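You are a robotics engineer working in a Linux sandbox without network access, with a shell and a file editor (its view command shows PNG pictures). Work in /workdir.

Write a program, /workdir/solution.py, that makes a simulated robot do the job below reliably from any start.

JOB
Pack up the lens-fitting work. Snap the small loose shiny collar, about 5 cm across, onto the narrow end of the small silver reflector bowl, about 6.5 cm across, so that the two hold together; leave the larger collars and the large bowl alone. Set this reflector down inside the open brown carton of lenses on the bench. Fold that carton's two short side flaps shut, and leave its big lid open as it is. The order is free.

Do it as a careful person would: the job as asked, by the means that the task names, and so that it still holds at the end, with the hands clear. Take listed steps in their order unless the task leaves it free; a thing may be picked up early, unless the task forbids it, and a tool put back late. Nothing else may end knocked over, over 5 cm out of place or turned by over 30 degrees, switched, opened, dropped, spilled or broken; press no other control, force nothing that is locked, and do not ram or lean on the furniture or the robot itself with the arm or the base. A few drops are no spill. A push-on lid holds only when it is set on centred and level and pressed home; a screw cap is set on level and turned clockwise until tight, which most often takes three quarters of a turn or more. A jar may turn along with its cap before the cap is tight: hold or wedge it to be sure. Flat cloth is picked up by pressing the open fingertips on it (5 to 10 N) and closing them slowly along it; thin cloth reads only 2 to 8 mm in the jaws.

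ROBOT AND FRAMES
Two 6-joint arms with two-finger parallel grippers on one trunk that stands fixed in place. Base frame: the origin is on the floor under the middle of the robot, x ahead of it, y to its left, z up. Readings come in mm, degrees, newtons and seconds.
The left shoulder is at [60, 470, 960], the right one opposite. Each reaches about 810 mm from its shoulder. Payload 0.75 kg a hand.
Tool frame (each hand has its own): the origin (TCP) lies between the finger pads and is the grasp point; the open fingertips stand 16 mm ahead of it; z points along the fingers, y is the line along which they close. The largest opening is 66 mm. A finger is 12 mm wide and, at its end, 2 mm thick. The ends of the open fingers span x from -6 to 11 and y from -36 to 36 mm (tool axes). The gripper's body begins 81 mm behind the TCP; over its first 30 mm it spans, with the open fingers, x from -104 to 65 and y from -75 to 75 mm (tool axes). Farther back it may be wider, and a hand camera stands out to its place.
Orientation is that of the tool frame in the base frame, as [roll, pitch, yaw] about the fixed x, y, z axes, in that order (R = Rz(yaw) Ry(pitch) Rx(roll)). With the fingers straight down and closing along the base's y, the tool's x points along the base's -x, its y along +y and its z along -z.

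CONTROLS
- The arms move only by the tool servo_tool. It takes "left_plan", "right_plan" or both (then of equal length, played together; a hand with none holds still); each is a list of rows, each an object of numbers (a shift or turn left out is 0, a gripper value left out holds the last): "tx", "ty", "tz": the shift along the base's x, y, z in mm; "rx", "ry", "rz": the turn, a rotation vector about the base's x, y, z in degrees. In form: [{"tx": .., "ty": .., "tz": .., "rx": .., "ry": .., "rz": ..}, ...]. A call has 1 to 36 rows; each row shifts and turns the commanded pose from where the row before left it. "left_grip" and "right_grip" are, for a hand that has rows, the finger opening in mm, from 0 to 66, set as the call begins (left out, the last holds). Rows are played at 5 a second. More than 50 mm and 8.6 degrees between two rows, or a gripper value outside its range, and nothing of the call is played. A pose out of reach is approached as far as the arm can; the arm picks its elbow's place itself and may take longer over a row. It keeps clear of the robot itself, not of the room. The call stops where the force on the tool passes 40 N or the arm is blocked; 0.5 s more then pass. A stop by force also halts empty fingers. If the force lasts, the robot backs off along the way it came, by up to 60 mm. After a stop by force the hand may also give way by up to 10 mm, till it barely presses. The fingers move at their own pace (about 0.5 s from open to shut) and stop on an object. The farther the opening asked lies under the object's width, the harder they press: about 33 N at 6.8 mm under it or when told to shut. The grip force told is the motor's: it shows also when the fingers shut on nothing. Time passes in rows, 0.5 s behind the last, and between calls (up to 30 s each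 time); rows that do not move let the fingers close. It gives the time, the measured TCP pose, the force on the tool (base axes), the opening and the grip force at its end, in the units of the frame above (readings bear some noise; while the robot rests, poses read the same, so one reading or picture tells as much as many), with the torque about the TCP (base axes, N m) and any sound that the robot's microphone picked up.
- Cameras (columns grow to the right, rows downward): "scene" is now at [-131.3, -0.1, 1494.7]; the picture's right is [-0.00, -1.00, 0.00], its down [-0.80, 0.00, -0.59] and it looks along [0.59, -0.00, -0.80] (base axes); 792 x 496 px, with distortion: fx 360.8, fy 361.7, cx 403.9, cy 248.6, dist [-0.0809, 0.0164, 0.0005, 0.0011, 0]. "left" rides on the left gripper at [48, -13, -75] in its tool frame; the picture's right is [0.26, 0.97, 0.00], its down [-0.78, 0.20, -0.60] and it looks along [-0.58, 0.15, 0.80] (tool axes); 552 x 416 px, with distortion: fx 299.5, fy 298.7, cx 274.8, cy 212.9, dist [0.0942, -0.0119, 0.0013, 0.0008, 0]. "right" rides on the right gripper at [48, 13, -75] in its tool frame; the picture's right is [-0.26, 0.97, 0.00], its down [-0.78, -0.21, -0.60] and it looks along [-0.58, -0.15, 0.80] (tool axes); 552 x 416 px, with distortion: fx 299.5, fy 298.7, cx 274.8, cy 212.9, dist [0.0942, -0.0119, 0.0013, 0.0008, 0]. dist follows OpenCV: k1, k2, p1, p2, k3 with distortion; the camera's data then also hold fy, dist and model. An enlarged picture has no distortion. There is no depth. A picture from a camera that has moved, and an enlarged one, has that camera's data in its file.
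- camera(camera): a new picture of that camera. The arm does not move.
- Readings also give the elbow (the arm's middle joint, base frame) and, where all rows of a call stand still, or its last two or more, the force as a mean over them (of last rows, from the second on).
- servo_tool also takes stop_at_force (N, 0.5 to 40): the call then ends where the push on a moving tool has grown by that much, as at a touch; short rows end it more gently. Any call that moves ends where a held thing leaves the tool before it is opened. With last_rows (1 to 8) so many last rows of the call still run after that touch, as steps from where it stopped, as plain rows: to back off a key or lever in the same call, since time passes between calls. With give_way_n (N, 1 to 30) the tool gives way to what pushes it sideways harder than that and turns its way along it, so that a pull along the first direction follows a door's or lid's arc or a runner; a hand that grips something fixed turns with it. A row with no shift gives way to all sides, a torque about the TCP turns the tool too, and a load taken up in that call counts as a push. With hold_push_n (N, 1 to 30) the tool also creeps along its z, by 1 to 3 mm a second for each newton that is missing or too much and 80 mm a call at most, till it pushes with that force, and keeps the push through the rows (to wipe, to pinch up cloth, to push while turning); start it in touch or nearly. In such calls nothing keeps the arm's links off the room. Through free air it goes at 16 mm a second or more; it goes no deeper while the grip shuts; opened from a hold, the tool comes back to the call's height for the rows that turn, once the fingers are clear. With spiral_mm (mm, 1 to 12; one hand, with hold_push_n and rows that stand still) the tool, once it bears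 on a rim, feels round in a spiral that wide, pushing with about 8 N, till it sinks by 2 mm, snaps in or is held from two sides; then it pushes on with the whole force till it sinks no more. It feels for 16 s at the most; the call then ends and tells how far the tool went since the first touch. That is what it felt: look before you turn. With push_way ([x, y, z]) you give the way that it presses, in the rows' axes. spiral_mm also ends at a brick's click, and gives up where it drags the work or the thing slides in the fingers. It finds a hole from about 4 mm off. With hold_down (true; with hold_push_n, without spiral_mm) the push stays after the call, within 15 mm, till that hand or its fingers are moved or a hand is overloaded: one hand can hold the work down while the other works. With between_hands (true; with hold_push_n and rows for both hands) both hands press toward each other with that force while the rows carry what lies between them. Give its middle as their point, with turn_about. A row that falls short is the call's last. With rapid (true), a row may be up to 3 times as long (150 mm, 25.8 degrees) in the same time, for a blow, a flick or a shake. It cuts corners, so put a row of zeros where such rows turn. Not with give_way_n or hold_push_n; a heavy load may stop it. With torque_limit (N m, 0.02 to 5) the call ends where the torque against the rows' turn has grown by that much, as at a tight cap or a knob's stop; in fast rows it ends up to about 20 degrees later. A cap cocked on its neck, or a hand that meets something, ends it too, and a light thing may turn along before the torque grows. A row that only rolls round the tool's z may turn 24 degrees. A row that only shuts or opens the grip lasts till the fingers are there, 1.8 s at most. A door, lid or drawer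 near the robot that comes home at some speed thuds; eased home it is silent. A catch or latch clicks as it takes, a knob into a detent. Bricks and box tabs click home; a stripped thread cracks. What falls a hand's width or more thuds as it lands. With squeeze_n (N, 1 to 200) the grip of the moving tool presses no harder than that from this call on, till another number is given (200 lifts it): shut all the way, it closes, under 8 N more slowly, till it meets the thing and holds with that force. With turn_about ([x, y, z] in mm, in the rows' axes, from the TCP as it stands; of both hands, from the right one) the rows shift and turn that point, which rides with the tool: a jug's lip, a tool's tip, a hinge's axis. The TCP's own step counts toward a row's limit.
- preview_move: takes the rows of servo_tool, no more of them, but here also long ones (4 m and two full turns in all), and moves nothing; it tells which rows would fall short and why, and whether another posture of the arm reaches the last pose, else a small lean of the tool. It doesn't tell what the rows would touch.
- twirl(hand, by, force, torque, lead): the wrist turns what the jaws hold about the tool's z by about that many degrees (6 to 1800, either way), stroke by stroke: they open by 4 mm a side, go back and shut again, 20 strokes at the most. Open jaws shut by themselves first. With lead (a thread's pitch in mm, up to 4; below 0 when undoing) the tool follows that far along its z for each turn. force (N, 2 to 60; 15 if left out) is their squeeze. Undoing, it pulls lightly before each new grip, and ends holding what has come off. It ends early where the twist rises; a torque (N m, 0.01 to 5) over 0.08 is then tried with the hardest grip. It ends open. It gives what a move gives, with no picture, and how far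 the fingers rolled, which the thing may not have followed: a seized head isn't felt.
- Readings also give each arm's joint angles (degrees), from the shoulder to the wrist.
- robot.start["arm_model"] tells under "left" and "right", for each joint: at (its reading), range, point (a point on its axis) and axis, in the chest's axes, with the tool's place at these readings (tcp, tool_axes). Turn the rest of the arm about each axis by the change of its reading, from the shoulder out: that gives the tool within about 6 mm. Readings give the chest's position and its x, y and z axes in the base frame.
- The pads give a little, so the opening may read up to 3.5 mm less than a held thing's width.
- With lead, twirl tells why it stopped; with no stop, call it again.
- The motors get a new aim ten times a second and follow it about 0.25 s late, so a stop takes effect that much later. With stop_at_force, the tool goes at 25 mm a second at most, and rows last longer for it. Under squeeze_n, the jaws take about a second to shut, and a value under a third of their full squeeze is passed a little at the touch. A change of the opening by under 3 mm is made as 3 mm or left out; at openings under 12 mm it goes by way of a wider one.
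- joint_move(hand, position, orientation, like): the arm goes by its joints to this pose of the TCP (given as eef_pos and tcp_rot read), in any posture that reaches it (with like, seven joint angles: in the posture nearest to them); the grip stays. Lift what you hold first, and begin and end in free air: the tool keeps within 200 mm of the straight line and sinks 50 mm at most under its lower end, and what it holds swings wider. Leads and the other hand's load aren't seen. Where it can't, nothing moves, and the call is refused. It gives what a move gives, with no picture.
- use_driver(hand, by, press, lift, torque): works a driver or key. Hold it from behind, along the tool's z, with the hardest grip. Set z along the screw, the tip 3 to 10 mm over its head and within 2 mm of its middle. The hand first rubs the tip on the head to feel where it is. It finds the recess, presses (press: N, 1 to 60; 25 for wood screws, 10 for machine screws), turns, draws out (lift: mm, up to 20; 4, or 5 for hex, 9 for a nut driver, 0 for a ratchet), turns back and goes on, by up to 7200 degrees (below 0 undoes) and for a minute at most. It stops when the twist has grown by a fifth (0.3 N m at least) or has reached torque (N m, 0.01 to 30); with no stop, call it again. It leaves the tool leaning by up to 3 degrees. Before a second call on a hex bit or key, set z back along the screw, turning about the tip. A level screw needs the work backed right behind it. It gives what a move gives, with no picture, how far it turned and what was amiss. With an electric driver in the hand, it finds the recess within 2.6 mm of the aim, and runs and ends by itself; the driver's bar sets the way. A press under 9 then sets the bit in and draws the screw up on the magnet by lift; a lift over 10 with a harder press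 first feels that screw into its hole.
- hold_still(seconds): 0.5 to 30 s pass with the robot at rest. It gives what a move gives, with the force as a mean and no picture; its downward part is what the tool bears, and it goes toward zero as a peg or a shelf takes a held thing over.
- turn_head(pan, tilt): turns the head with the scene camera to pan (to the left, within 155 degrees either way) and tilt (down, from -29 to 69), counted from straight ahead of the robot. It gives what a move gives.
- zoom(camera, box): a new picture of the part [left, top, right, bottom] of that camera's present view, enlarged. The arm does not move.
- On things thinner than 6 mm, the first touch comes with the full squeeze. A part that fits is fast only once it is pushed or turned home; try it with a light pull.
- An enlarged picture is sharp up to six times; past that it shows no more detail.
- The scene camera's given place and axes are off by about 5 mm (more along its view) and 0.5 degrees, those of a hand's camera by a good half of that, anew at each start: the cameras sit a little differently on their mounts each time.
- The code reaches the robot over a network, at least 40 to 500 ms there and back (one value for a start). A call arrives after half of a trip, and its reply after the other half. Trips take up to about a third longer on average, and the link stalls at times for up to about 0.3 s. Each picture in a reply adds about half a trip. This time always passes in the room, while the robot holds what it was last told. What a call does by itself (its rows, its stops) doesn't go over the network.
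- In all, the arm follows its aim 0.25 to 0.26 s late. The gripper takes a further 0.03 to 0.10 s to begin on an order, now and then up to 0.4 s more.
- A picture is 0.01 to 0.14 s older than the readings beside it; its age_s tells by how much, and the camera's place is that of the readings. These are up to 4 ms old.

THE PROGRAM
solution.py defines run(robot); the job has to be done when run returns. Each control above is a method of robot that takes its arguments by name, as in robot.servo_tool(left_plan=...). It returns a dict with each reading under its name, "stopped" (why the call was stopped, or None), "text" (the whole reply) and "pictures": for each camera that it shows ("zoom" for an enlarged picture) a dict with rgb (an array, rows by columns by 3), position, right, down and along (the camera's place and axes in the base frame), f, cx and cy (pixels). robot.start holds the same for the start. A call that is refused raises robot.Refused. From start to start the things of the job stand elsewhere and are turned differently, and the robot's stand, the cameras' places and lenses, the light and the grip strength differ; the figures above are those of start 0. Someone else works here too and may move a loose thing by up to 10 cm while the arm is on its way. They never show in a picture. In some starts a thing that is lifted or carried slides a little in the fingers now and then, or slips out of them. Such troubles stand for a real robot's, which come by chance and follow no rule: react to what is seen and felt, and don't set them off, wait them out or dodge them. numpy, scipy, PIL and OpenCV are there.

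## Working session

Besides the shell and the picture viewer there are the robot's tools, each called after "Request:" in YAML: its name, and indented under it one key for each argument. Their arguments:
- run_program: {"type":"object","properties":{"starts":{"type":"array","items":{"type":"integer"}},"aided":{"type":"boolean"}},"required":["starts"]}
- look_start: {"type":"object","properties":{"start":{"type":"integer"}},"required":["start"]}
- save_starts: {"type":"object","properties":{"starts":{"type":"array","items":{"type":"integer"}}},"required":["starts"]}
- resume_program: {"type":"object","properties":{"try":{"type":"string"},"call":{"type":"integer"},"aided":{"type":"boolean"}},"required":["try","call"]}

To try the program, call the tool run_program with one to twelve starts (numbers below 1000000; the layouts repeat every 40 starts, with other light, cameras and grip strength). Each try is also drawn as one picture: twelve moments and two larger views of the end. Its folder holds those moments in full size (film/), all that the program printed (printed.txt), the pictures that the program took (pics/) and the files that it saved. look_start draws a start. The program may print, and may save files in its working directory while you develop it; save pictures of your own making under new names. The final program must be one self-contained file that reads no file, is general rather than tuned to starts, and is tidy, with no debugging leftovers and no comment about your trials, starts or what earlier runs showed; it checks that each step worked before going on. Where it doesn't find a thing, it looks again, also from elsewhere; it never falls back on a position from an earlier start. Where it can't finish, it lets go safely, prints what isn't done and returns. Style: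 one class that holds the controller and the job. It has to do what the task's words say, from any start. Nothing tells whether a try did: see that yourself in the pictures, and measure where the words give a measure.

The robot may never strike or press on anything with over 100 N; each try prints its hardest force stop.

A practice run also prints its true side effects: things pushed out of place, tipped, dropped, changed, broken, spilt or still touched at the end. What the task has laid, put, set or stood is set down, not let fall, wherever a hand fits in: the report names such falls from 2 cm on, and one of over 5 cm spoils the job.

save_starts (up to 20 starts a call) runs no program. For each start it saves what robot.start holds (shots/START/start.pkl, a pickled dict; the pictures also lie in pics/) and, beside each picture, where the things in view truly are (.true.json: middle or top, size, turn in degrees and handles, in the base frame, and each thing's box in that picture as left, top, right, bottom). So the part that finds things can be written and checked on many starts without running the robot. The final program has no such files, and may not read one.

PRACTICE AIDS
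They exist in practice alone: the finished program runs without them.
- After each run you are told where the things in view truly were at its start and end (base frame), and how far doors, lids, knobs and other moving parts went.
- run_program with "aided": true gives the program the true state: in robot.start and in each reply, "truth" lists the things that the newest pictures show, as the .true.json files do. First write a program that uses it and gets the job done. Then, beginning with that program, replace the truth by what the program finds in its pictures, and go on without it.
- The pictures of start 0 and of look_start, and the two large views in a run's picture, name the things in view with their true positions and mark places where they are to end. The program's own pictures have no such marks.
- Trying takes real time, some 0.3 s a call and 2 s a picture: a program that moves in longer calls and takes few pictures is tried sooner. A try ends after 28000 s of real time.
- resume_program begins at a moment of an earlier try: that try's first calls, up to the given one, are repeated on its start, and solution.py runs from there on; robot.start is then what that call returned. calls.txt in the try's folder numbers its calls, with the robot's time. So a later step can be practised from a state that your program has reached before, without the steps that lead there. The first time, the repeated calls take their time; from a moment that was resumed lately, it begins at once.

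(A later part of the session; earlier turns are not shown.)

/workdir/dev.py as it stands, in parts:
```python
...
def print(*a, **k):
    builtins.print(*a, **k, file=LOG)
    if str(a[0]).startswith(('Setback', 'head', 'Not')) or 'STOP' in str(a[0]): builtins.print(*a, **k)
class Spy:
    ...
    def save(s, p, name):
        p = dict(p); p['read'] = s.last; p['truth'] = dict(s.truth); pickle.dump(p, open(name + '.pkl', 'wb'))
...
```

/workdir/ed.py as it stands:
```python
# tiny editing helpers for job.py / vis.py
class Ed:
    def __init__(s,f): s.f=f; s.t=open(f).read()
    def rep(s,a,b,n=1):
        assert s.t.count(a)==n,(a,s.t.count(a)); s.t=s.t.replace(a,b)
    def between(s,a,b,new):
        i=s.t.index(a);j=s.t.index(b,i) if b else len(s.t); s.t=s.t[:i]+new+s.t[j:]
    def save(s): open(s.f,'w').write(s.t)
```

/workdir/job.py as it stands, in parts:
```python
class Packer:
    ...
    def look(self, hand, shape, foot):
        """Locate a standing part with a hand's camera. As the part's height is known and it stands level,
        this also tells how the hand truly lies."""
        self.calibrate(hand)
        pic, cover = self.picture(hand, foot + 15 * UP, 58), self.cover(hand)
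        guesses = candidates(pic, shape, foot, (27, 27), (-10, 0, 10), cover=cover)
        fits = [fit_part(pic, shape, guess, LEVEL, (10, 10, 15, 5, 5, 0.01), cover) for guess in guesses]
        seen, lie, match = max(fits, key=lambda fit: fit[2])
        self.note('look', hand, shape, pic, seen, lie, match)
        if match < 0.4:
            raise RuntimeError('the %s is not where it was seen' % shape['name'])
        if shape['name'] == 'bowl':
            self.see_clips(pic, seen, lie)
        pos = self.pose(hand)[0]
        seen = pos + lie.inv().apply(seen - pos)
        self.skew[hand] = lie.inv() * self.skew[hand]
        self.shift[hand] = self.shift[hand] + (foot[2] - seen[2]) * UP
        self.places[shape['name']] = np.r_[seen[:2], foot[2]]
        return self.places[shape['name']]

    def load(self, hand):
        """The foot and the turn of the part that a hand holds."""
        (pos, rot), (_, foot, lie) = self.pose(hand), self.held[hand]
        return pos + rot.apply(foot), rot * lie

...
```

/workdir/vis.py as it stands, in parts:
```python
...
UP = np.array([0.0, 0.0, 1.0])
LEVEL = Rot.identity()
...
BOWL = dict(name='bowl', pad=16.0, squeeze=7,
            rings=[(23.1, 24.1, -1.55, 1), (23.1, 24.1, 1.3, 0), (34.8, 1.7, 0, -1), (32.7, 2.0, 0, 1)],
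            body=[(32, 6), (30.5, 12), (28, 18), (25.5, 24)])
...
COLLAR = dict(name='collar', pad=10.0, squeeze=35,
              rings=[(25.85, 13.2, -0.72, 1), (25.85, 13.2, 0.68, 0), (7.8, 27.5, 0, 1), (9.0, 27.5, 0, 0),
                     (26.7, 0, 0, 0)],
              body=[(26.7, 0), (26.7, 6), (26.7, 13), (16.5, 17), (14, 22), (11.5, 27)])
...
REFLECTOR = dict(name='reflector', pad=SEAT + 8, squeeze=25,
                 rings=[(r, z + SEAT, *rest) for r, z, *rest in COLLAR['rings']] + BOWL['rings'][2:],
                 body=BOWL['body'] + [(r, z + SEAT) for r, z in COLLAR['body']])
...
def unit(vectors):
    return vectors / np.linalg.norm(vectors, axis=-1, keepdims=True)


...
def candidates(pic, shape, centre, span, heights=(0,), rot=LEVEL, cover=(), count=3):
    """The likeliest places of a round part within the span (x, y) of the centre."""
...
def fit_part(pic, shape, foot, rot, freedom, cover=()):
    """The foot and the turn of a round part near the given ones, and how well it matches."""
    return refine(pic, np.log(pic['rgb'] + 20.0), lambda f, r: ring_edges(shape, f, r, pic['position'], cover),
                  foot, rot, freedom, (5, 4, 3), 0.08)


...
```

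View /workdir/v/s.png

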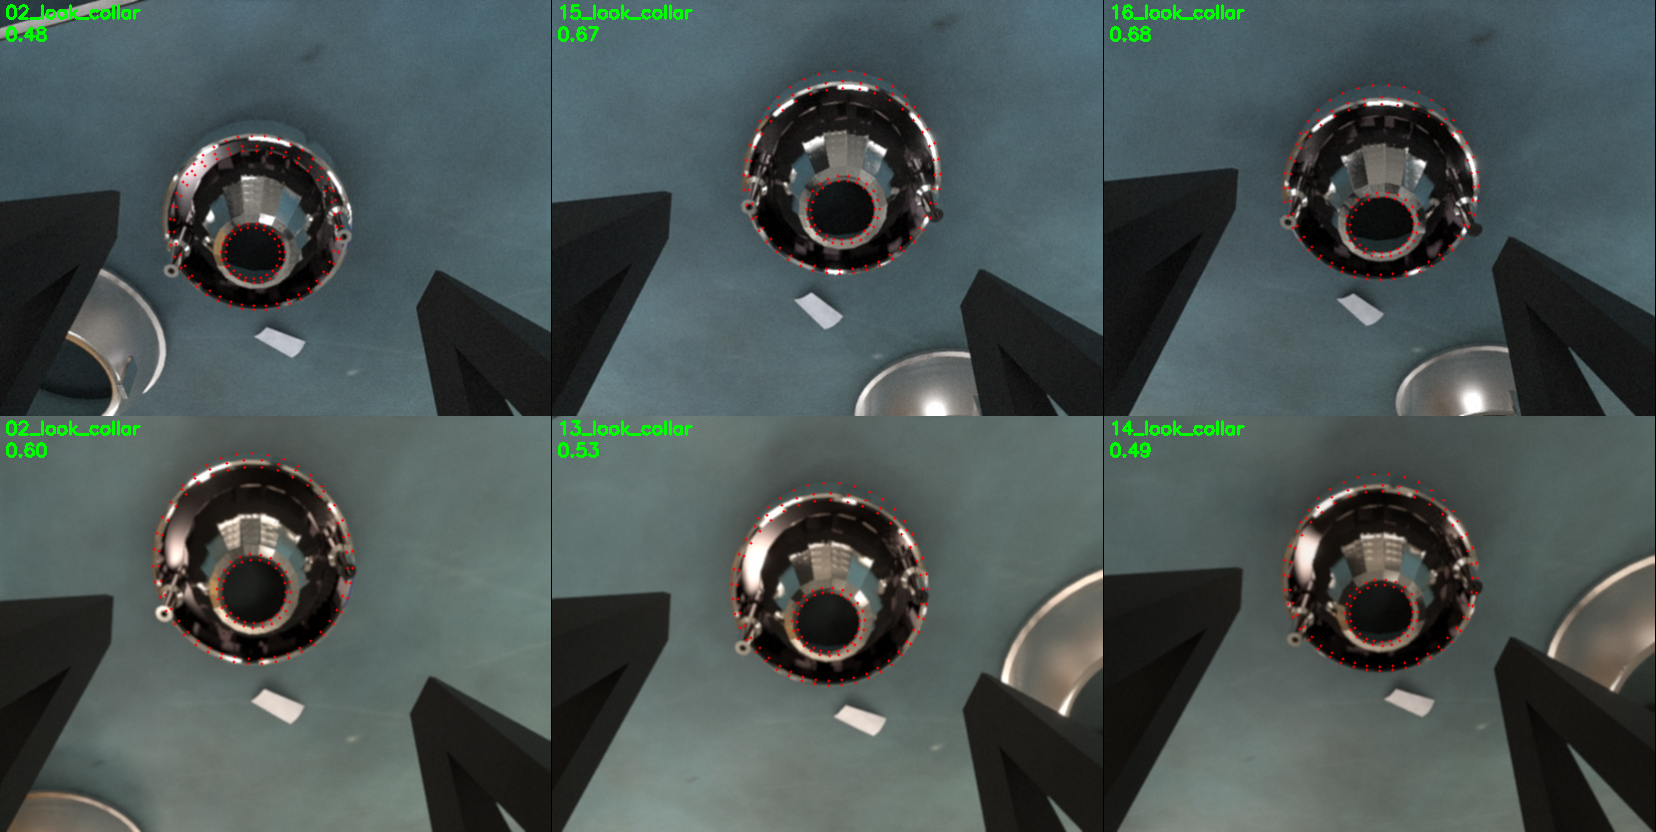

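```bash
cd /workdir && cat > lk.py <<'E'
import pickle,glob,numpy as np,time
from vis import *
from multiprocessing import Pool
np.set_printoptions(precision=1,suppress=True,linewidth=170)
SH={'bowl':BOWL,'collar':COLLAR,'reflector':REFLECTOR}
def one(f):
    p=pickle.load(open(f,'rb')); F,R,m=p['fit']; sh=SH[p['shape']]; cover=p['cover']; fr=(10,10,15,5,5,.01)
    if m<.3: return None
    ray=unit(F+15*UP-p['position'])
    fits=[fit_part(p,sh,F+d*ray,LEVEL,fr,cover) for d in (-16,-8,8,16)]
    b=max(fits,key=lambda f:f[2])
    return f,m,b[2],b[0]-F,b[1].as_rotvec(degrees=True)-np.degrees(R),[round(x[2],2) for x in fits]
if __name__=='__main__':
    fs=sorted(glob.glob('runs/03[67]*/*look_*.pkl')+glob.glob('runs/027*/*look_*.pkl'))
    with Pool(2) as P: R=[r for r in P.map(one,fs) if r]
    print(len(R))
    for r in R:
        if r[2]>r[1]+.03 or (r[2]>r[1] and np.linalg.norm(r[3])>4): print(r[0][5:],'%.2f %.2f'%r[1:3],*r[3:])
E
time python3 lk.py
```

```text
310
027_start60/41_look_reflector.pkl 0.55 0.59 [ 0.  -0.   0.2] [ 0.1 -0.1 -0.1] [np.float64(0.56), np.float64(0.55), np.float64(0.55), np.float64(0.59)]
037_start203/16_look_bowl.pkl 0.66 0.70 [ 0. -0. -0.] [-0.1  0.  -0. ] [np.float64(0.7), np.float64(0.67), np.float64(0.66), np.float64(0.68)]
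037_start235/02_look_collar.pkl 0.48 0.62 [-6.8  2.9 10.8] [0.5 4.  0.1] [np.float64(0.62), np.float64(0.62), np.float64(0.41), np.float64(0.46)]
real	2m13.812s
user	3m32.001s
sys	0m9.853s
```

```bash
cd /workdir && cat > e4.py <<'E'
from ed import Ed
e=Ed('job.py')
e.rep('''        fits = [fit_part(pic, shape, guess, LEVEL, (10, 10, 15, 5, 5, 0.01), cover) for guess in guesses]
''','''        guesses = [*guesses, *(guesses[0] + depth * unit(guesses[0] - pic['position']) for depth in (-10, 10))]
        fits = [fit_part(pic, shape, guess, LEVEL, (10, 10, 15, 5, 5, 0.01), cover) for guess in guesses]
''')
e.save()
E
python3 e4.py; python3 - <<'E'
import pickle,numpy as np
from vis import *
p=pickle.load(open('runs/037_start235/02_look_collar.pkl','rb')); cover=p['cover']
for foot in ([404,262,760],[402,268,760],[410,260,760]):
    g=candidates(p,COLLAR,np.array(foot,float),(27,27),(-10,0,10),cover=cover)
    g=[*g,*(g[0]+d*unit(g[0]-p['position']) for d in (-10,10))]
    print([(x.round(),round(fit_part(p,COLLAR,x,LEVEL,(10,10,15,5,5,.01),cover)[2],2)) for x in g])
E
cat vis.py job.py dev.py > solution.py
```

```text
[(array([416., 256., 750.]), np.float64(0.6)), (array([420., 236., 750.]), np.float64(0.27)), (array([425., 272., 750.]), np.float64(0.27)), (array([412., 257., 759.]), np.float64(0.61)), (array([420., 255., 741.]), np.float64(0.45))]
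[(array([417., 256., 750.]), np.float64(0.62)), (array([380., 277., 750.]), np.float64(0.25)), (array([417., 292., 750.]), np.float64(0.2)), (array([413., 257., 759.]), np.float64(0.61)), (array([421., 255., 741.]), np.float64(0.46))]
[(array([416., 256., 750.]), np.float64(0.62)), (array([420., 238., 750.]), np.float64(0.27)), (array([432., 266., 750.]), np.float64(0.27)), (array([412., 257., 759.]), np.float64(0.62)), (array([420., 254., 741.]), np.float64(0.47))]
```

Request:
run_program:
  starts: [209,244,245,247,248,250,251,253,255,257,258,259]
  aided: true

```text
start 209: the program ran to its end; ended at 381 s after 274 calls; force stops 0; side effects: none; picture: runs/038_start209/film.png
truly, at the start (base frame, mm): reflector bowl middle [560.0, 334.0, 776.0], turned 160.0 degrees; lens carton top [412.0, -68.0, 764.0], turned -90.0 degrees; right dust flap middle [378.0, -255.0, 870.0], turned to 196.1 degrees (shut 0.0, open 190.0); left dust flap middle [445.0, 121.0, 869.0], turned to 193.4 degrees (shut 0.0, open 190.0); lens carton lid middle [280.0, -44.0, 819.0], turned to 232.2 degrees (shut 0.0, open 190.0); lens middle [355.0, -134.0, 790.0], turned -83.0 degrees; lens middle [357.0, -134.0, 787.0], turned -76.0 degrees; lens middle [365.0, -85.0, 787.0], turned -73.0 degrees; lens middle [357.0, -135.0, 784.0], turned -87.0 degrees; lens middle [365.0, -87.0, 784.0], turned -78.0 degrees; lens middle [355.0, -134.0, 781.0], turned -23.0 degrees; lens carton middle [412.0, -68.0, 820.0], turned -100.0 degrees; lens middle [366.0, -85.0, 781.0], turned -77.0 degrees; lens middle [356.0, -135.0, 778.0], turned -66.0 degrees; lens middle [365.0, -86.0, 778.0], turned -4.0 degrees; lens middle [356.0, -133.0, 775.0], turned -82.0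 degrees
truly, at the end (base frame, mm): reflector bowl middle [432.0, -127.0, 809.0], turned -5.0 degrees; right dust flap middle [396.0, -168.0, 882.0], turned to -0.0 degrees (shut 0.0, open 190.0); left dust flap middle [432.0, 43.0, 880.0], turned to -0.0 degrees (shut 0.0, open 190.0); right direction switch middle [454.0, -418.0, 1143.0], slid to -0.0 (shut 0.0, open 10.0); electric screwdriver middle [476.0, -405.0, 1085.0], turned -60.0 degrees; right start lever middle [488.0, -426.0, 1057.0], turned to -0.0 degrees (shut 0.0, open 4.0); right torque collar middle [475.0, -405.0, 971.0], turned to 60.0 degrees (shut 0.0, open 200.0); right driver bit middle [474.0, -405.0, 917.0], turned to -0.0 degrees (shut 0.0, open 360.0); tissue paper middle [413.0, -315.0, 762.0], its own corners [[374.0, -296.0, 762.0], [395.0, -355.0, 762.0], [453.0, -333.0, 762.0], [432.0, -275.0, 762.0]], 100% lying open; tissue paper middle [460.0, 256.0, 762.0], its own corners [[451.0, 253.0, 764.0], [456.0, 247.0, 760.0], [469.0, 258.0, 760.0], [463.0, 265.0, 760.0]], 100% lying open; lens middle [358.0, -129.0, 790.0], turned -82.0 degrees; tissue paper middle [422.0, -162.0, 791.0], its own corners [[385.0, -131.0, 794.0], [379.0, -185.0, 793.0], [458.0, -191.0, 779.0], [464.0, -139.0, 789.0]], 100% lying open; lens middle [360.0, -130.0, 787.0], turned -75.0 degrees; reflector collar middle [433.0, -128.0, 831.0], turned 106.0 degrees; tissue paper middle [419.0, -157.0, 789.0], its own corners [[374.0, -133.0, 793.0], [379.0, -183.0, 776.0], [464.0, -181.0, 782.0], [458.0, -124.0, 789.0]], 99% lying open; lens middle [360.0, -131.0, 784.0], turned -86.0 degrees
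truly, parts that move: right dust flap turns from 0 (shut) to 190 (open) degrees: 196.1 at the start, -0 to 197.3 on the way, -0 at the end; left dust flap turns from 0 (shut) to 190 (open) degrees: 193.4 at the start, -0 to 193.4 on the way, -0 at the end; lens carton lid turns from 0 (shut) to 190 (open) degrees: 232.2 at the start, 232.2 to 232.9 on the way, 232.9 at the end; right direction switch slides from 0 (shut) to 10 (open) mm: -0 at the start, -0 to -0 on the way, -0 at the end; right torque collar turns from 0 (shut) to 200 (open) degrees: 60 at the start, 60 to 60 on the way, 60 at the end; right driver bit turns from 0 (shut) to 360 (open) degrees: -0 at the start, -0 to -0 on the way, -0 at the end; right start lever turns from 0 (shut) to 4 (open) degrees: -0 at the start, -0 to -0 on the way, -0 at the end
head [-11.9  -3.6  21.3] flaps {1: 0.0, -1: 0.0} skew [array([-1.2,  0.8, -0. ]), array([ 2.3, -0.5, -0. ])] {'left': array([ 0. ,  0. , -0.7]), 'right': array([-1.4, -0.5,  5.5])}

start 244: the program ran to its end; ended at 540 s after 359 calls; force stops 0; side effects: none; picture: runs/038_start244/film.png
truly, at the start (base frame, mm): reflector bowl middle [555.0, 371.0, 776.0], turned -59.0 degrees; lens carton top [462.0, -68.0, 764.0], turned -90.0 degrees; right dust flap middle [428.0, -255.0, 870.0], turned to 196.1 degrees (shut 0.0, open 190.0); left dust flap middle [495.0, 121.0, 869.0], turned to 193.4 degrees (shut 0.0, open 190.0); lens carton lid middle [330.0, -44.0, 819.0], turned to 232.2 degrees (shut 0.0, open 190.0); lens middle [405.0, -134.0, 790.0], turned -83.0 degrees; lens middle [415.0, -85.0, 787.0], turned -73.0 degrees; lens middle [407.0, -134.0, 787.0], turned -76.0 degrees; lens middle [415.0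, -87.0, 784.0], turned -78.0 degrees; lens middle [407.0, -135.0, 784.0], turned -87.0 degrees; lens middle [405.0, -134.0, 781.0], turned -23.0 degrees; tuck flap middle [263.0, -33.0, 754.0], turned to 38.0 degrees (shut 0.0, open 100.0); lens carton middle [462.0, -68.0, 820.0], turned -100.0 degrees; tissue paper middle [434.0, -50.0, 786.0], its own corners [[410.0, -20.0, 779.0], [407.0, -75.0, 792.0], [457.0, -77.0, 796.0], [460.0, -22.0, 780.0]], 100% lying open; tissue paper middle [470.0, -110.0, 793.0], its own corners [[427.0, -94.0, 793.0], [444.0, -148.0, 792.0], [512.0, -126.0, 791.0], [495.0, -72.0, 793.0]], 100% lying open; tissue paper middle [470.0, -160.0, 790.0], its own corners [[425.0, -136.0, 798.0], [431.0, -182.0, 770.0], [515.0, -185.0, 785.0], [509.0, -129.0, 788.0]], 92% lying open
truly, at the end (base frame, mm): reflector bowl middle [487.0, -99.0, 809.0], turned -170.0 degrees; lens carton top [463.0, -68.0, 764.0], turned -90.0 degrees; right dust flap middle [444.0, -172.0, 882.0], turned to -0.0 degrees (shut 0.0, open 190.0); left dust flap middle [481.0, 39.0, 880.0], turned to -0.0 degrees (shut 0.0, open 190.0); right direction switch middle [504.0, -418.0, 1143.0], slid to -0.0 (shut 0.0, open 10.0); electric screwdriver middle [526.0, -405.0, 1085.0], turned -60.0 degrees; right start lever middle [538.0, -426.0, 1057.0], turned to -0.0 degrees (shut 0.0, open 4.0); right torque collar middle [525.0, -405.0, 971.0], turned to 60.0 degrees (shut 0.0, open 200.0); right driver bit middle [524.0, -405.0, 917.0], turned to -0.0 degrees (shut 0.0, open 360.0); tissue paper middle [463.0, -315.0, 762.0], its own corners [[424.0, -296.0, 762.0], [445.0, -355.0, 762.0], [503.0, -333.0, 762.0], [482.0, -275.0, 762.0]], 100% lying open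; tissue paper middle [510.0, 256.0, 762.0], its own corners [[501.0, 253.0, 764.0], [506.0, 247.0, 760.0], [519.0, 258.0, 760.0], [513.0, 265.0, 760.0]], 100% lying open
truly, parts that move: right dust flap turns from 0 (shut) to 190 (open) degrees: 196.1 at the start, -0 to 197.4 on the way, -0 at the end; left dust flap turns from 0 (shut) to 190 (open) degrees: 193.4 at the start, -0 to 193.4 on the way, -0 at the end; lens carton lid turns from 0 (shut) to 190 (open) degrees: 232.2 at the start, 232.2 to 233.9 on the way, 233.9 at the end; tuck flap turns from 0 (shut) to 100 (open) degrees: 38 at the start, 38 to 38 on the way, 38 at the end; right direction switch slides from 0 (shut) to 10 (open) mm: -0 at the start, -0 to -0 on the way, -0 at the end; right torque collar turns from 0 (shut) to 200 (open) degrees: 60 at the start, 60 to 60 on the way, 60 at the end; right driver bit turns from 0 (shut) to 360 (open) degrees: -0 at the start, -0 to -0 on the way, -0 at the end; right start lever turns from 0 (shut) to 4 (open) degrees: -0 at the start, -0 to -0 on the way, -0 at the end
Setback: the collar could not be centred over the bowl
head [-11.    0.3  17.8] flaps {1: 0.0, -1: 0.0} skew [array([ 1.2, -0.5, -0. ]), array([-3.2, -4.1,  0. ])] {'left': array([0., 0., 1.]), 'right': array([-5.6,  6.8, -4.6])}

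start 245: the program ran to its end; ended at 439 s after 329 calls; force stops 0; side effects: none; picture: runs/038_start245/film.png
truly, at the start (base frame, mm): reflector bowl middle [651.0, 177.0, 776.0], turned 21.0 degrees; right dust flap middle [428.0, -255.0, 870.0], turned to 196.1 degrees (shut 0.0, open 190.0); left dust flap middle [495.0, 121.0, 869.0], turned to 193.4 degrees (shut 0.0, open 190.0); lens carton lid middle [330.0, -44.0, 819.0], turned to 232.2 degrees (shut 0.0, open 190.0); lens middle [405.0, -134.0, 790.0], turned -83.0 degrees; lens middle [407.0, -134.0, 787.0], turned -76.0 degrees; lens middle [389.0, -179.0, 779.0], turned -59.0 degrees; lens middle [407.0, -135.0, 784.0], turned -87.0 degrees; lens middle [405.0, -134.0, 781.0], turned -23.0 degrees; lens middle [390.0, -182.0, 776.0], turned -60.0 degrees; lens middle [406.0, -135.0, 778.0], turned -66.0 degrees; lens middle [406.0, -133.0, 775.0], turned -82.0 degrees; lens middle [415.0, -85.0, 787.0], turned -73.0 degrees; lens middle [415.0, -87.0, 784.0], turned -78.0 degrees; lens middle [408.0, -136.0, 772.0], turned -88.0 degrees; lens middle [407.0, -136.0, 769.0], turned -30.0 degrees
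truly, at the end (base frame, mm): reflector bowl middle [484.0, -117.0, 809.0], turned -172.0 degrees; right dust flap middle [443.0, -172.0, 882.0], turned to -0.0 degrees (shut 0.0, open 190.0); left dust flap middle [480.0, 39.0, 880.0], turned to -0.0 degrees (shut 0.0, open 190.0); right direction switch middle [504.0, -418.0, 1143.0], slid to -0.0 (shut 0.0, open 10.0); electric screwdriver middle [526.0, -405.0, 1085.0], turned -60.0 degrees; right start lever middle [538.0, -426.0, 1057.0], turned to -0.0 degrees (shut 0.0, open 4.0); right torque collar middle [525.0, -405.0, 971.0], turned to 60.0 degrees (shut 0.0, open 200.0); right driver bit middle [524.0, -405.0, 917.0], turned to -0.0 degrees (shut 0.0, open 360.0); tissue paper middle [463.0, -315.0, 762.0], its own corners [[424.0, -296.0, 762.0], [445.0, -355.0, 762.0], [503.0, -333.0, 762.0], [482.0, -275.0, 762.0]], 100% lying open; tissue paper middle [510.0, 256.0, 762.0], its own corners [[501.0, 253.0, 764.0], [506.0, 247.0, 760.0], [519.0, 258.0, 760.0], [513.0, 265.0, 760.0]], 100% lying open
truly, parts that move: right dust flap turns from 0 (shut) to 190 (open) degrees: 196.1 at the start, -0 to 197.4 on the way, -0 at the end; left dust flap turns from 0 (shut) to 190 (open) degrees: 193.4 at the start, -0 to 193.4 on the way, -0 at the end; lens carton lid turns from 0 (shut) to 190 (open) degrees: 232.2 at the start, 232.2 to 233.9 on the way, 233.9 at the end; right direction switch slides from 0 (shut) to 10 (open) mm: -0 at the start, -0 to -0 on the way, -0 at the end; right torque collar turns from 0 (shut) to 200 (open) degrees: 60 at the start, 60 to 60 on the way, 60 at the end; right driver bit turns from 0 (shut) to 360 (open) degrees: -0 at the start, -0 to -0 on the way, -0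 at the end; right start lever turns from 0 (shut) to 4 (open) degrees: -0 at the start, -0 to -0 on the way, -0 at the end
head [-14.6 -11.6   9.3] flaps {1: 0.0, -1: 0.0} skew [array([ 0.2,  1.7, -0. ]), array([0.7, 0.4, 0. ])] {'left': array([ 0. ,  0. , -2.1]), 'right': array([-0.3, -5.3,  0.9])}

start 247: the program ran to its end; ended at 441 s after 315 calls; force stops 1, the hardest at 40 N; side effects: none; picture: runs/038_start247/film.png
truly, at the start (base frame, mm): reflector bowl middle [628.0, 255.0, 776.0], turned 66.0 degrees; lens carton top [412.0, -118.0, 764.0], turned -90.0 degrees; right dust flap middle [378.0, -305.0, 870.0], turned to 196.1 degrees (shut 0.0, open 190.0); left dust flap middle [445.0, 71.0, 869.0], turned to 193.4 degrees (shut 0.0, open 190.0); lens carton lid middle [280.0, -94.0, 819.0], turned to 232.2 degrees (shut 0.0, open 190.0); lens middle [365.0, -135.0, 787.0], turned -73.0 degrees; lens carton middle [412.0, -118.0, 820.0], turned -100.0 degrees; lens middle [355.0, -184.0, 790.0], turned -83.0 degrees; lens middle [365.0, -137.0, 784.0], turned -78.0 degrees; lens middle [357.0, -184.0, 787.0], turned -76.0 degrees; lens middle [366.0, -135.0, 781.0], turned -77.0 degrees; tissue paper middle [384.0, -100.0, 786.0], its own corners [[360.0, -70.0, 779.0], [357.0, -125.0, 792.0], [407.0, -127.0, 796.0], [410.0, -72.0, 780.0]], 100% lying open; lens middle [357.0, -185.0, 784.0], turned -87.0 degrees; lens middle [365.0, -136.0, 778.0], turned -4.0 degrees; lens middle [355.0, -184.0, 781.0], turned -23.0 degrees; lens middle [365.0, -135.0, 775.0], turned -29.0 degrees
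truly, at the end (base frame, mm): reflector bowl middle [429.0, -147.0, 809.0], turned -171.0 degrees; lens carton top [414.0, -115.0, 764.0], turned -90.0 degrees; right dust flap middle [396.0, -219.0, 882.0], turned to -0.0 degrees (shut 0.0, open 190.0); left dust flap middle [432.0, -8.0, 880.0], turned to -0.0 degrees (shut 0.0, open 190.0); right direction switch middle [454.0, -468.0, 1143.0], slid to -0.0 (shut 0.0, open 10.0); electric screwdriver middle [476.0, -455.0, 1085.0], turned -60.0 degrees; right start lever middle [488.0, -476.0, 1057.0], turned to -0.0 degrees (shut 0.0, open 4.0); right torque collar middle [475.0, -455.0, 971.0], turned to 60.0 degrees (shut 0.0, open 200.0); right driver bit middle [474.0, -455.0, 917.0], turned to -0.0 degrees (shut 0.0, open 360.0); tissue paper middle [413.0, -365.0, 762.0], its own corners [[374.0, -346.0, 762.0], [395.0, -405.0, 762.0], [453.0, -383.0, 762.0], [432.0, -325.0, 762.0]], 100% lying open; lens middle [358.0, -180.0, 790.0], turned -82.0 degrees; lens middle [360.0, -181.0, 787.0], turned -76.0 degrees; lens middle [360.0, -181.0, 784.0], turned -87.0 degrees; tissue paper middle [426.0, -212.0, 793.0], its own corners [[390.0, -183.0, 799.0], [383.0, -234.0, 787.0], [462.0, -238.0, 778.0], [469.0, -192.0, 801.0]], 94% lying open; lens middle [358.0, -180.0, 781.0], turned -23.0 degrees; tissue paper middle [423.0, -207.0, 790.0], its own corners [[378.0, -183.0, 798.0], [384.0, -228.0, 770.0], [468.0, -231.0, 785.0], [462.0, -176.0, 788.0]], 93% lying open
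truly, parts that move: right dust flap turns from 0 (shut) to 190 (open) degrees: 196.1 at the start, -0 to 197.3 on the way, -0 at the end; left dust flap turns from 0 (shut) to 190 (open) degrees: 193.4 at the start, -0 to 193.4 on the way, -0 at the end; lens carton lid turns from 0 (shut) to 190 (open) degrees: 232.2 at the start, 232.2 to 233.8 on the way, 233.8 at the end; right direction switch slides from 0 (shut) to 10 (open) mm: -0 at the start, -0 to -0 on the way, -0 at the end; right torque collar turns from 0 (shut) to 200 (open) degrees: 60 at the start, 60 to 60 on the way, 60 at the end; right driver bit turns from 0 (shut) to 360 (open) degrees: -0 at the start, -0 to -0 on the way, -0 at the end; right start lever turns from 0 (shut) to 4 (open) degrees: -0 at the start, -0 to -0 on the way, -0 at the end
  #158 STOP stopped in row 2 (left hand): the force on the tool passed its limit at 40 N (the readings
head [-1.4  0.1 -1.1] flaps {1: 0.0, -1: 0.0} skew [array([-2. ,  0.5, -0. ]), array([ 1.5,  1.4, -0. ])] {'left': array([ 0. ,  0. , -0.9]), 'right': array([-2.5, -3.7,  1.9])}

start 248: the program ran to its end; ended at 422 s after 304 calls; force stops 0; side effects: none; picture: runs/038_start248/film.png
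truly, at the start (base frame, mm): reflector bowl middle [538.0, 168.0, 776.0], turned 70.0 degrees; lens carton top [412.0, -118.0, 764.0], turned -90.0 degrees; right dust flap middle [378.0, -305.0, 870.0], turned to 196.1 degrees (shut 0.0, open 190.0); left dust flap middle [445.0, 71.0, 869.0], turned to 193.4 degrees (shut 0.0, open 190.0); lens carton lid middle [280.0, -94.0, 819.0], turned to 232.2 degrees (shut 0.0, open 190.0); lens middle [355.0, -184.0, 790.0], turned -83.0 degrees; lens middle [365.0, -135.0, 787.0], turned -73.0 degrees; lens middle [357.0, -184.0, 787.0], turned -76.0 degrees; lens carton middle [412.0, -117.0, 820.0], turned -100.0 degrees; lens middle [365.0, -137.0, 784.0], turned -78.0 degrees; lens middle [357.0, -185.0, 784.0], turned -87.0 degrees; lens middle [366.0, -135.0, 781.0], turned -77.0 degrees; lens middle [355.0, -183.0, 781.0], turned -23.0 degrees; tissue paper middle [384.0, -99.0, 786.0], its own corners [[360.0, -70.0, 779.0], [357.0, -125.0, 792.0], [407.0, -127.0, 796.0], [410.0, -72.0, 780.0]], 100% lying open; lens middle [365.0, -136.0, 778.0], turned -4.0 degrees; lens middle [356.0, -185.0, 778.0], turned -66.0 degrees
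truly, at the end (base frame, mm): reflector bowl middle [423.0, -160.0, 809.0], turned 10.0 degrees; lens carton top [412.0, -118.0, 764.0], turned -90.0 degrees; right dust flap middle [393.0, -222.0, 882.0], turned to -0.0 degrees (shut 0.0, open 190.0); left dust flap middle [430.0, -11.0, 880.0], turned to -0.0 degrees (shut 0.0, open 190.0); right direction switch middle [454.0, -468.0, 1143.0], slid to -0.0 (shut 0.0, open 10.0); electric screwdriver middle [476.0, -455.0, 1085.0], turned -60.0 degrees; right start lever middle [488.0, -476.0, 1057.0], turned to -0.0 degrees (shut 0.0, open 4.0); right torque collar middle [475.0, -455.0, 971.0], turned to 60.0 degrees (shut 0.0, open 200.0); right driver bit middle [475.0, -455.0, 917.0], turned to -0.0 degrees (shut 0.0, open 360.0); tissue paper middle [414.0, -365.0, 762.0], its own corners [[374.0, -346.0, 762.0], [395.0, -405.0, 762.0], [453.0, -383.0, 762.0], [432.0, -325.0, 762.0]], 100% lying open; lens middle [356.0, -183.0, 790.0], turned -82.0 degrees; lens middle [358.0, -183.0, 787.0], turned -76.0 degrees; lens middle [357.0, -184.0, 784.0], turned -87.0 degrees; tissue paper middle [425.0, -219.0, 791.0], its own corners [[388.0, -190.0, 794.0], [383.0, -242.0, 791.0], [462.0, -245.0, 778.0], [467.0, -196.0, 793.0]], 99% lying open; lens middle [356.0, -183.0, 781.0], turned -23.0 degrees; tissue paper middle [422.0, -212.0, 789.0], its own corners [[376.0, -190.0, 794.0], [384.0, -238.0, 771.0], [468.0, -235.0, 785.0], [459.0, -177.0, 788.0]], 97% lying open
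truly, parts that move: right dust flap turns from 0 (shut) to 190 (open) degrees: 196.1 at the start, -0 to 197.3 on the way, -0 at the end; left dust flap turns from 0 (shut) to 190 (open) degrees: 193.4 at the start, -0 to 193.4 on the way, -0 at the end; lens carton lid turns from 0 (shut) to 190 (open) degrees: 232.2 at the start, 232.2 to 232.9 on the way, 232.9 at the end; right direction switch slides from 0 (shut) to 10 (open) mm: -0 at the start, -0 to -0 on the way, -0 at the end; right torque collar turns from 0 (shut) to 200 (open) degrees: 60 at the start, 60 to 60 on the way, 60 at the end; right driver bit turns from 0 (shut) to 360 (open) degrees: -0 at the start, -0 to -0 on the way, -0 at the end; right start lever turns from 0 (shut) to 4 (open) degrees: -0 at the start, -0 to -0 on the way, -0 at the end
head [-5.2  0.5  9.1] flaps {1: 0.0, -1: 0.0} skew [array([0.6, 1.8, 0. ]), array([ 1.1,  0.7, -0. ])] {'left': array([ 0. ,  0. , -2.2]), 'right': array([-1.2, -6.6,  2.3])}

start 250: the program ran to its end; ended at 432 s after 316 calls; force stops 0; side effects: none; picture: runs/038_start250/film.png
truly, at the start (base frame, mm): reflector bowl middle [613.0, 236.0, 776.0], turned -56.0 degrees; lens carton top [462.0, -68.0, 764.0], turned -90.0 degrees; right dust flap middle [428.0, -255.0, 870.0], turned to 196.1 degrees (shut 0.0, open 190.0); left dust flap middle [495.0, 121.0, 869.0], turned to 193.4 degrees (shut 0.0, open 190.0); lens carton lid middle [330.0, -44.0, 819.0], turned to 232.2 degrees (shut 0.0, open 190.0); lens middle [405.0, -134.0, 790.0], turned -83.0 degrees; lens middle [407.0, -134.0, 787.0], turned -76.0 degrees; lens middle [389.0, -179.0, 779.0], turned -59.0 degrees; lens middle [407.0, -135.0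, 784.0], turned -87.0 degrees; lens middle [405.0, -134.0, 781.0], turned -23.0 degrees; lens middle [406.0, -135.0, 778.0], turned -66.0 degrees; lens middle [406.0, -133.0, 775.0], turned -82.0 degrees; lens middle [415.0, -85.0, 787.0], turned -73.0 degrees; lens middle [415.0, -87.0, 784.0], turned -78.0 degrees; lens middle [408.0, -136.0, 772.0], turned -88.0 degrees; lens middle [407.0, -136.0, 769.0], turned -30.0 degrees
truly, at the end (base frame, mm): reflector bowl middle [488.0, -106.0, 809.0], turned 6.0 degrees; lens carton top [462.0, -68.0, 764.0], turned -90.0 degrees; right dust flap middle [443.0, -172.0, 882.0], turned to -0.0 degrees (shut 0.0, open 190.0); left dust flap middle [480.0, 38.0, 880.0], turned to -0.0 degrees (shut 0.0, open 190.0); right direction switch middle [504.0, -418.0, 1143.0], slid to -0.0 (shut 0.0, open 10.0); electric screwdriver middle [526.0, -405.0, 1085.0], turned -60.0 degrees; right start lever middle [538.0, -426.0, 1057.0], turned to -0.0 degrees (shut 0.0, open 4.0); right torque collar middle [525.0, -405.0, 971.0], turned to 60.0 degrees (shut 0.0, open 200.0); right driver bit middle [524.0, -405.0, 917.0], turned to -0.0 degrees (shut 0.0, open 360.0); tissue paper middle [463.0, -315.0, 762.0], its own corners [[424.0, -296.0, 762.0], [445.0, -355.0, 762.0], [503.0, -333.0, 762.0], [482.0, -275.0, 762.0]], 100% lying open
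truly, parts that move: right dust flap turns from 0 (shut) to 190 (open) degrees: 196.1 at the start, -0 to 197.2 on the way, -0 at the end; left dust flap turns from 0 (shut) to 190 (open) degrees: 193.4 at the start, -0 to 193.4 on the way, -0 at the end; lens carton lid turns from 0 (shut) to 190 (open) degrees: 232.2 at the start, 232.2 to 233.7 on the way, 233.7 at the end; right direction switch slides from 0 (shut) to 10 (open) mm: -0 at the start, -0 to -0 on the way, -0 at the end; right torque collar turns from 0 (shut) to 200 (open) degrees: 60 at the start, 60 to 60 on the way, 60 at the end; right driver bit turns from 0 (shut) to 360 (open) degrees: -0 at the start, -0 to -0 on the way, -0 at the end; right start lever turns from 0 (shut) to 4 (open) degrees: -0 at the start, -0 to -0 on the way, -0 at the end
head [-4.7  5.2  3.9] flaps {1: 0.0, -1: 0.0} skew [array([-2.5,  0.6, -0. ]), array([0.3, 0.7, 0. ])] {'left': array([ 0. ,  0. , -1.2]), 'right': array([ 1.9, -2.2, -1.5])}

start 251: the program ran to its end; ended at 522 s after 333 calls; force stops 0; side effects: none; picture: runs/038_start251/film.png
truly, at the start (base frame, mm): reflector bowl middle [647.0, 276.0, 776.0], turned -116.0 degrees; lens carton top [412.0, -118.0, 764.0], turned -90.0 degrees; right dust flap middle [378.0, -305.0, 870.0], turned to 196.1 degrees (shut 0.0, open 190.0); left dust flap middle [445.0, 71.0, 869.0], turned to 193.4 degrees (shut 0.0, open 190.0); lens carton lid middle [280.0, -94.0, 819.0], turned to 232.2 degrees (shut 0.0, open 190.0); lens middle [365.0, -135.0, 787.0], turned -73.0 degrees; lens carton middle [412.0, -118.0, 820.0], turned -100.0 degrees; lens middle [355.0, -184.0, 790.0], turned -83.0 degrees; lens middle [365.0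, -137.0, 784.0], turned -78.0 degrees; lens middle [357.0, -184.0, 787.0], turned -76.0 degrees; lens middle [366.0, -135.0, 781.0], turned -77.0 degrees; tissue paper middle [384.0, -100.0, 786.0], its own corners [[360.0, -70.0, 779.0], [357.0, -125.0, 792.0], [407.0, -127.0, 796.0], [410.0, -72.0, 780.0]], 100% lying open; lens middle [357.0, -185.0, 784.0], turned -87.0 degrees; lens middle [365.0, -136.0, 778.0], turned -4.0 degrees; lens middle [355.0, -184.0, 781.0], turned -23.0 degrees; lens middle [365.0, -135.0, 775.0], turned -29.0 degrees
truly, at the end (base frame, mm): reflector bowl middle [425.0, -158.0, 809.0], turned 10.0 degrees; right dust flap middle [393.0, -223.0, 882.0], turned to -0.0 degrees (shut 0.0, open 190.0); left dust flap middle [431.0, -12.0, 880.0], turned to -0.0 degrees (shut 0.0, open 190.0); right direction switch middle [454.0, -468.0, 1143.0], slid to -0.0 (shut 0.0, open 10.0); electric screwdriver middle [476.0, -455.0, 1085.0], turned -60.0 degrees; right start lever middle [488.0, -476.0, 1057.0], turned to -0.0 degrees (shut 0.0, open 4.0); right torque collar middle [475.0, -455.0, 971.0], turned to 60.0 degrees (shut 0.0, open 200.0); right driver bit middle [474.0, -455.0, 917.0], turned to -0.0 degrees (shut 0.0, open 360.0); tissue paper middle [413.0, -365.0, 762.0], its own corners [[374.0, -346.0, 762.0], [395.0, -405.0, 762.0], [453.0, -383.0, 762.0], [432.0, -325.0, 762.0]], 100% lying open; lens middle [356.0, -184.0, 790.0], turned -83.0 degrees; lens middle [358.0, -184.0, 787.0], turned -76.0 degrees; lens middle [357.0, -185.0, 784.0], turned -87.0 degrees; tissue paper middle [422.0, -217.0, 792.0], its own corners [[388.0, -184.0, 794.0], [378.0, -236.0, 793.0], [456.0, -247.0, 779.0], [466.0, -199.0, 794.0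]], 100% lying open; lens middle [356.0, -184.0, 781.0], turned -23.0 degrees; tissue paper middle [419.0, -211.0, 789.0], its own corners [[375.0, -185.0, 793.0], [379.0, -235.0, 774.0], [463.0, -238.0, 785.0], [460.0, -180.0, 788.0]], 98% lying open; lens middle [356.0, -185.0, 778.0], turned -66.0 degrees
truly, parts that move: right dust flap turns from 0 (shut) to 190 (open) degrees: 196.1 at the start, -0 to 197.5 on the way, -0 at the end; left dust flap turns from 0 (shut) to 190 (open) degrees: 193.4 at the start, -0 to 193.4 on the way, -0 at the end; lens carton lid turns from 0 (shut) to 190 (open) degrees: 232.2 at the start, 232.2 to 234.1 on the way, 234.1 at the end; right direction switch slides from 0 (shut) to 10 (open) mm: -0 at the start, -0 to -0 on the way, -0 at the end; right torque collar turns from 0 (shut) to 200 (open) degrees: 60 at the start, 60 to 60 on the way, 60 at the end; right driver bit turns from 0 (shut) to 360 (open) degrees: -0 at the start, -0 to -0 on the way, -0 at the end; right start lever turns from 0 (shut) to 4 (open) degrees: -0 at the start, -0 to -0 on the way, -0 at the end
Setback: the bowl is not where it was seen
head [-5.3  4.5 -0.4] flaps {1: 0.0, -1: 0.0} skew [array([-1.3, -1.7,  0. ]), array([-2.4,  1.1,  0. ])] {'left': array([0. , 0. , 1.6]), 'right': array([ 0.6, -4.1, -1.9])}

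start 253: the program ran to its end; ended at 477 s after 315 calls; force stops 0; side effects: none; picture: runs/038_start253/film.png
truly, at the start (base frame, mm): reflector bowl middle [629.0, 260.0, 776.0], turned -4.0 degrees; lens carton top [412.0, -118.0, 764.0], turned -90.0 degrees; right dust flap middle [378.0, -305.0, 870.0], turned to 196.1 degrees (shut 0.0, open 190.0); left dust flap middle [445.0, 71.0, 869.0], turned to 193.4 degrees (shut 0.0, open 190.0); lens carton lid middle [280.0, -94.0, 819.0], turned to 232.2 degrees (shut 0.0, open 190.0); lens middle [365.0, -135.0, 787.0], turned -73.0 degrees; lens middle [355.0, -184.0, 790.0], turned -83.0 degrees; lens carton middle [412.0, -117.0, 820.0], turned -100.0 degrees; lens middle [365.0, -137.0, 784.0], turned -78.0 degrees; lens middle [357.0, -184.0, 787.0], turned -76.0 degrees; lens middle [366.0, -135.0, 781.0], turned -77.0 degrees; tissue paper middle [384.0, -99.0, 786.0], its own corners [[360.0, -70.0, 779.0], [357.0, -125.0, 792.0], [407.0, -127.0, 796.0], [410.0, -72.0, 780.0]], 100% lying open; lens middle [357.0, -185.0, 784.0], turned -87.0 degrees; lens middle [355.0, -183.0, 781.0], turned -23.0 degrees; lens middle [356.0, -185.0, 778.0], turned -66.0 degrees; tissue paper middle [420.0, -160.0, 793.0], its own corners [[377.0, -144.0, 793.0], [394.0, -198.0, 792.0], [462.0, -175.0, 791.0], [445.0, -122.0, 793.0]], 100% lying open
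truly, at the end (base frame, mm): reflector bowl middle [435.0, -168.0, 809.0], turned 171.0 degrees; right dust flap middle [393.0, -222.0, 882.0], turned to -0.0 degrees (shut 0.0, open 190.0); left dust flap middle [431.0, -12.0, 880.0], turned to -0.0 degrees (shut 0.0, open 190.0); right direction switch middle [454.0, -468.0, 1143.0], slid to -0.0 (shut 0.0, open 10.0); electric screwdriver middle [476.0, -455.0, 1085.0], turned -60.0 degrees; right start lever middle [488.0, -476.0, 1057.0], turned to -0.0 degrees (shut 0.0, open 4.0); right torque collar middle [475.0, -455.0, 971.0], turned to 60.0 degrees (shut 0.0, open 200.0); right driver bit middle [475.0, -455.0, 917.0], turned to -0.0 degrees (shut 0.0, open 360.0); tissue paper middle [414.0, -365.0, 762.0], its own corners [[374.0, -346.0, 762.0], [395.0, -405.0, 762.0], [453.0, -383.0, 762.0], [432.0, -325.0, 762.0]], 100% lying open; lens middle [356.0, -183.0, 790.0], turned -83.0 degrees; lens middle [358.0, -184.0, 787.0], turned -76.0 degrees; tissue paper middle [418.0, -214.0, 792.0], its own corners [[385.0, -180.0, 794.0], [373.0, -232.0, 794.0], [451.0, -245.0, 780.0], [463.0, -197.0, 791.0]], 100% lying open; lens middle [357.0, -185.0, 784.0], turned -87.0 degrees; tissue paper middle [415.0, -209.0, 790.0], its own corners [[373.0, -180.0, 793.0], [373.0, -231.0, 775.0], [458.0, -239.0, 786.0], [457.0, -180.0, 789.0]], 100% lying open; lens middle [356.0, -183.0, 781.0], turned -23.0 degrees; reflector collar middle [436.0, -169.0, 832.0], turned 109.0 degrees
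truly, parts that move: right dust flap turns from 0 (shut) to 190 (open) degrees: 196.1 at the start, -0 to 197.3 on the way, -0 at the end; left dust flap turns from 0 (shut) to 190 (open) degrees: 193.4 at the start, -0 to 193.4 on the way, -0 at the end; lens carton lid turns from 0 (shut) to 190 (open) degrees: 232.2 at the start, 232.2 to 233.8 on the way, 233.8 at the end; right direction switch slides from 0 (shut) to 10 (open) mm: -0 at the start, -0 to -0 on the way, -0 at the end; right torque collar turns from 0 (shut) to 200 (open) degrees: 60 at the start, 60 to 60 on the way, 60 at the end; right driver bit turns from 0 (shut) to 360 (open) degrees: -0 at the start, -0 to -0 on the way, -0 at the end; right start lever turns from 0 (shut) to 4 (open) degrees: -0 at the start, -0 to -0 on the way, -0 at the end
  #85 STOP stopped in row 6 (left hand): the held thing left the tool; the commanded pose is now the 
Setback: the bowl slipped out of the left hand
head [-11.5  -5.3   5.5] flaps {1: 0.0, -1: 0.0} skew [array([-5.6,  2.3, -0.1]), array([-2.9, -1.9, -0. ])] {'left': array([ 0. ,  0. , -2.5]), 'right': array([-4.8, -3.4, -3.8])}

start 255: the program ran to its end; ended at 395 s after 274 calls; force stops 0; side effects: none; picture: runs/038_start255/film.png
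truly, at the start (base frame, mm): reflector bowl middle [536.0, 367.0, 776.0], turned 97.0 degrees; lens carton top [462.0, -68.0, 764.0], turned -90.0 degrees; right dust flap middle [428.0, -255.0, 870.0], turned to 196.1 degrees (shut 0.0, open 190.0); left dust flap middle [495.0, 121.0, 869.0], turned to 193.4 degrees (shut 0.0, open 190.0); lens carton lid middle [330.0, -44.0, 819.0], turned to 232.2 degrees (shut 0.0, open 190.0); lens middle [405.0, -134.0, 790.0], turned -83.0 degrees; lens carton middle [462.0, -68.0, 820.0], turned -100.0 degrees; tuck flap middle [263.0, -33.0, 754.0], turned to 38.0 degrees (shut 0.0, open 100.0); tissue paper middle [434.0, -50.0, 786.0], its own corners [[410.0, -20.0, 779.0], [407.0, -75.0, 792.0], [457.0, -77.0, 796.0], [460.0, -22.0, 780.0]], 100% lying open; lens middle [465.0, -94.0, 792.0], turned -88.0 degrees; reflector collar middle [460.0, 260.0, 774.0], turned -90.0 degrees; tissue paper middle [470.0, -110.0, 793.0], its own corners [[427.0, -94.0, 793.0], [444.0, -148.0, 792.0], [512.0, -126.0, 791.0], [495.0, -72.0, 793.0]], 100% lying open; lens middle [465.0, -95.0, 789.0], turned -33.0 degrees; lens middle [463.0, -96.0, 784.0], turned -63.0 degrees; lens middle [464.0, -96.0, 781.0], turned -71.0 degrees; tissue paper middle [470.0, -160.0, 790.0], its own corners [[425.0, -136.0, 798.0], [431.0, -182.0, 770.0], [515.0, -185.0, 785.0], [509.0, -129.0, 788.0]], 92% lying open
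truly, at the end (base frame, mm): reflector bowl middle [487.0, -116.0, 809.0], turned 9.0 degrees; lens carton top [462.0, -68.0, 764.0], turned -90.0 degrees; right dust flap middle [443.0, -172.0, 882.0], turned to -0.0 degrees (shut 0.0, open 190.0); left dust flap middle [480.0, 38.0, 880.0], turned to -0.0 degrees (shut 0.0, open 190.0); right direction switch middle [504.0, -418.0, 1143.0], slid to -0.0 (shut 0.0, open 10.0); electric screwdriver middle [526.0, -405.0, 1085.0], turned -60.0 degrees; right start lever middle [538.0, -426.0, 1057.0], turned to -0.0 degrees (shut 0.0, open 4.0); right torque collar middle [525.0, -405.0, 971.0], turned to 60.0 degrees (shut 0.0, open 200.0); right driver bit middle [524.0, -405.0, 917.0], turned to -0.0 degrees (shut 0.0, open 360.0); tissue paper middle [463.0, -315.0, 762.0], its own corners [[424.0, -296.0, 762.0], [445.0, -355.0, 762.0], [503.0, -333.0, 762.0], [482.0, -275.0, 762.0]], 100% lying open
truly, parts that move: right dust flap turns from 0 (shut) to 190 (open) degrees: 196.1 at the start, -0 to 197.3 on the way, -0 at the end; left dust flap turns from 0 (shut) to 190 (open) degrees: 193.4 at the start, -0 to 193.4 on the way, -0 at the end; lens carton lid turns from 0 (shut) to 190 (open) degrees: 232.2 at the start, 232.2 to 233.8 on the way, 233.8 at the end; tuck flap turns from 0 (shut) to 100 (open) degrees: 38 at the start, 38 to 38 on the way, 38 at the end; right direction switch slides from 0 (shut) to 10 (open) mm: -0 at the start, -0 to -0 on the way, -0 at the end; right torque collar turns from 0 (shut) to 200 (open) degrees: 60 at the start, 60 to 60 on the way, 60 at the end; right driver bit turns from 0 (shut) to 360 (open) degrees: -0 at the start, -0 to -0 on the way, -0 at the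 end; right start lever turns from 0 (shut) to 4 (open) degrees: -0 at the start, -0 to -0 on the way, -0 at the end
head [-0.7 -7.5 16.9] flaps {1: 0.0, -1: 0.0} skew [array([ 1.5,  0.5, -0. ]), array([-3.5, -4.8, -0.2])] {'left': array([ 0. ,  0. , -0.9]), 'right': array([-5.3,  3. , -3.8])}

start 257: the program ran to its end; ended at 437 s after 332 calls; force stops 0; side effects: none; picture: runs/038_start257/film.png
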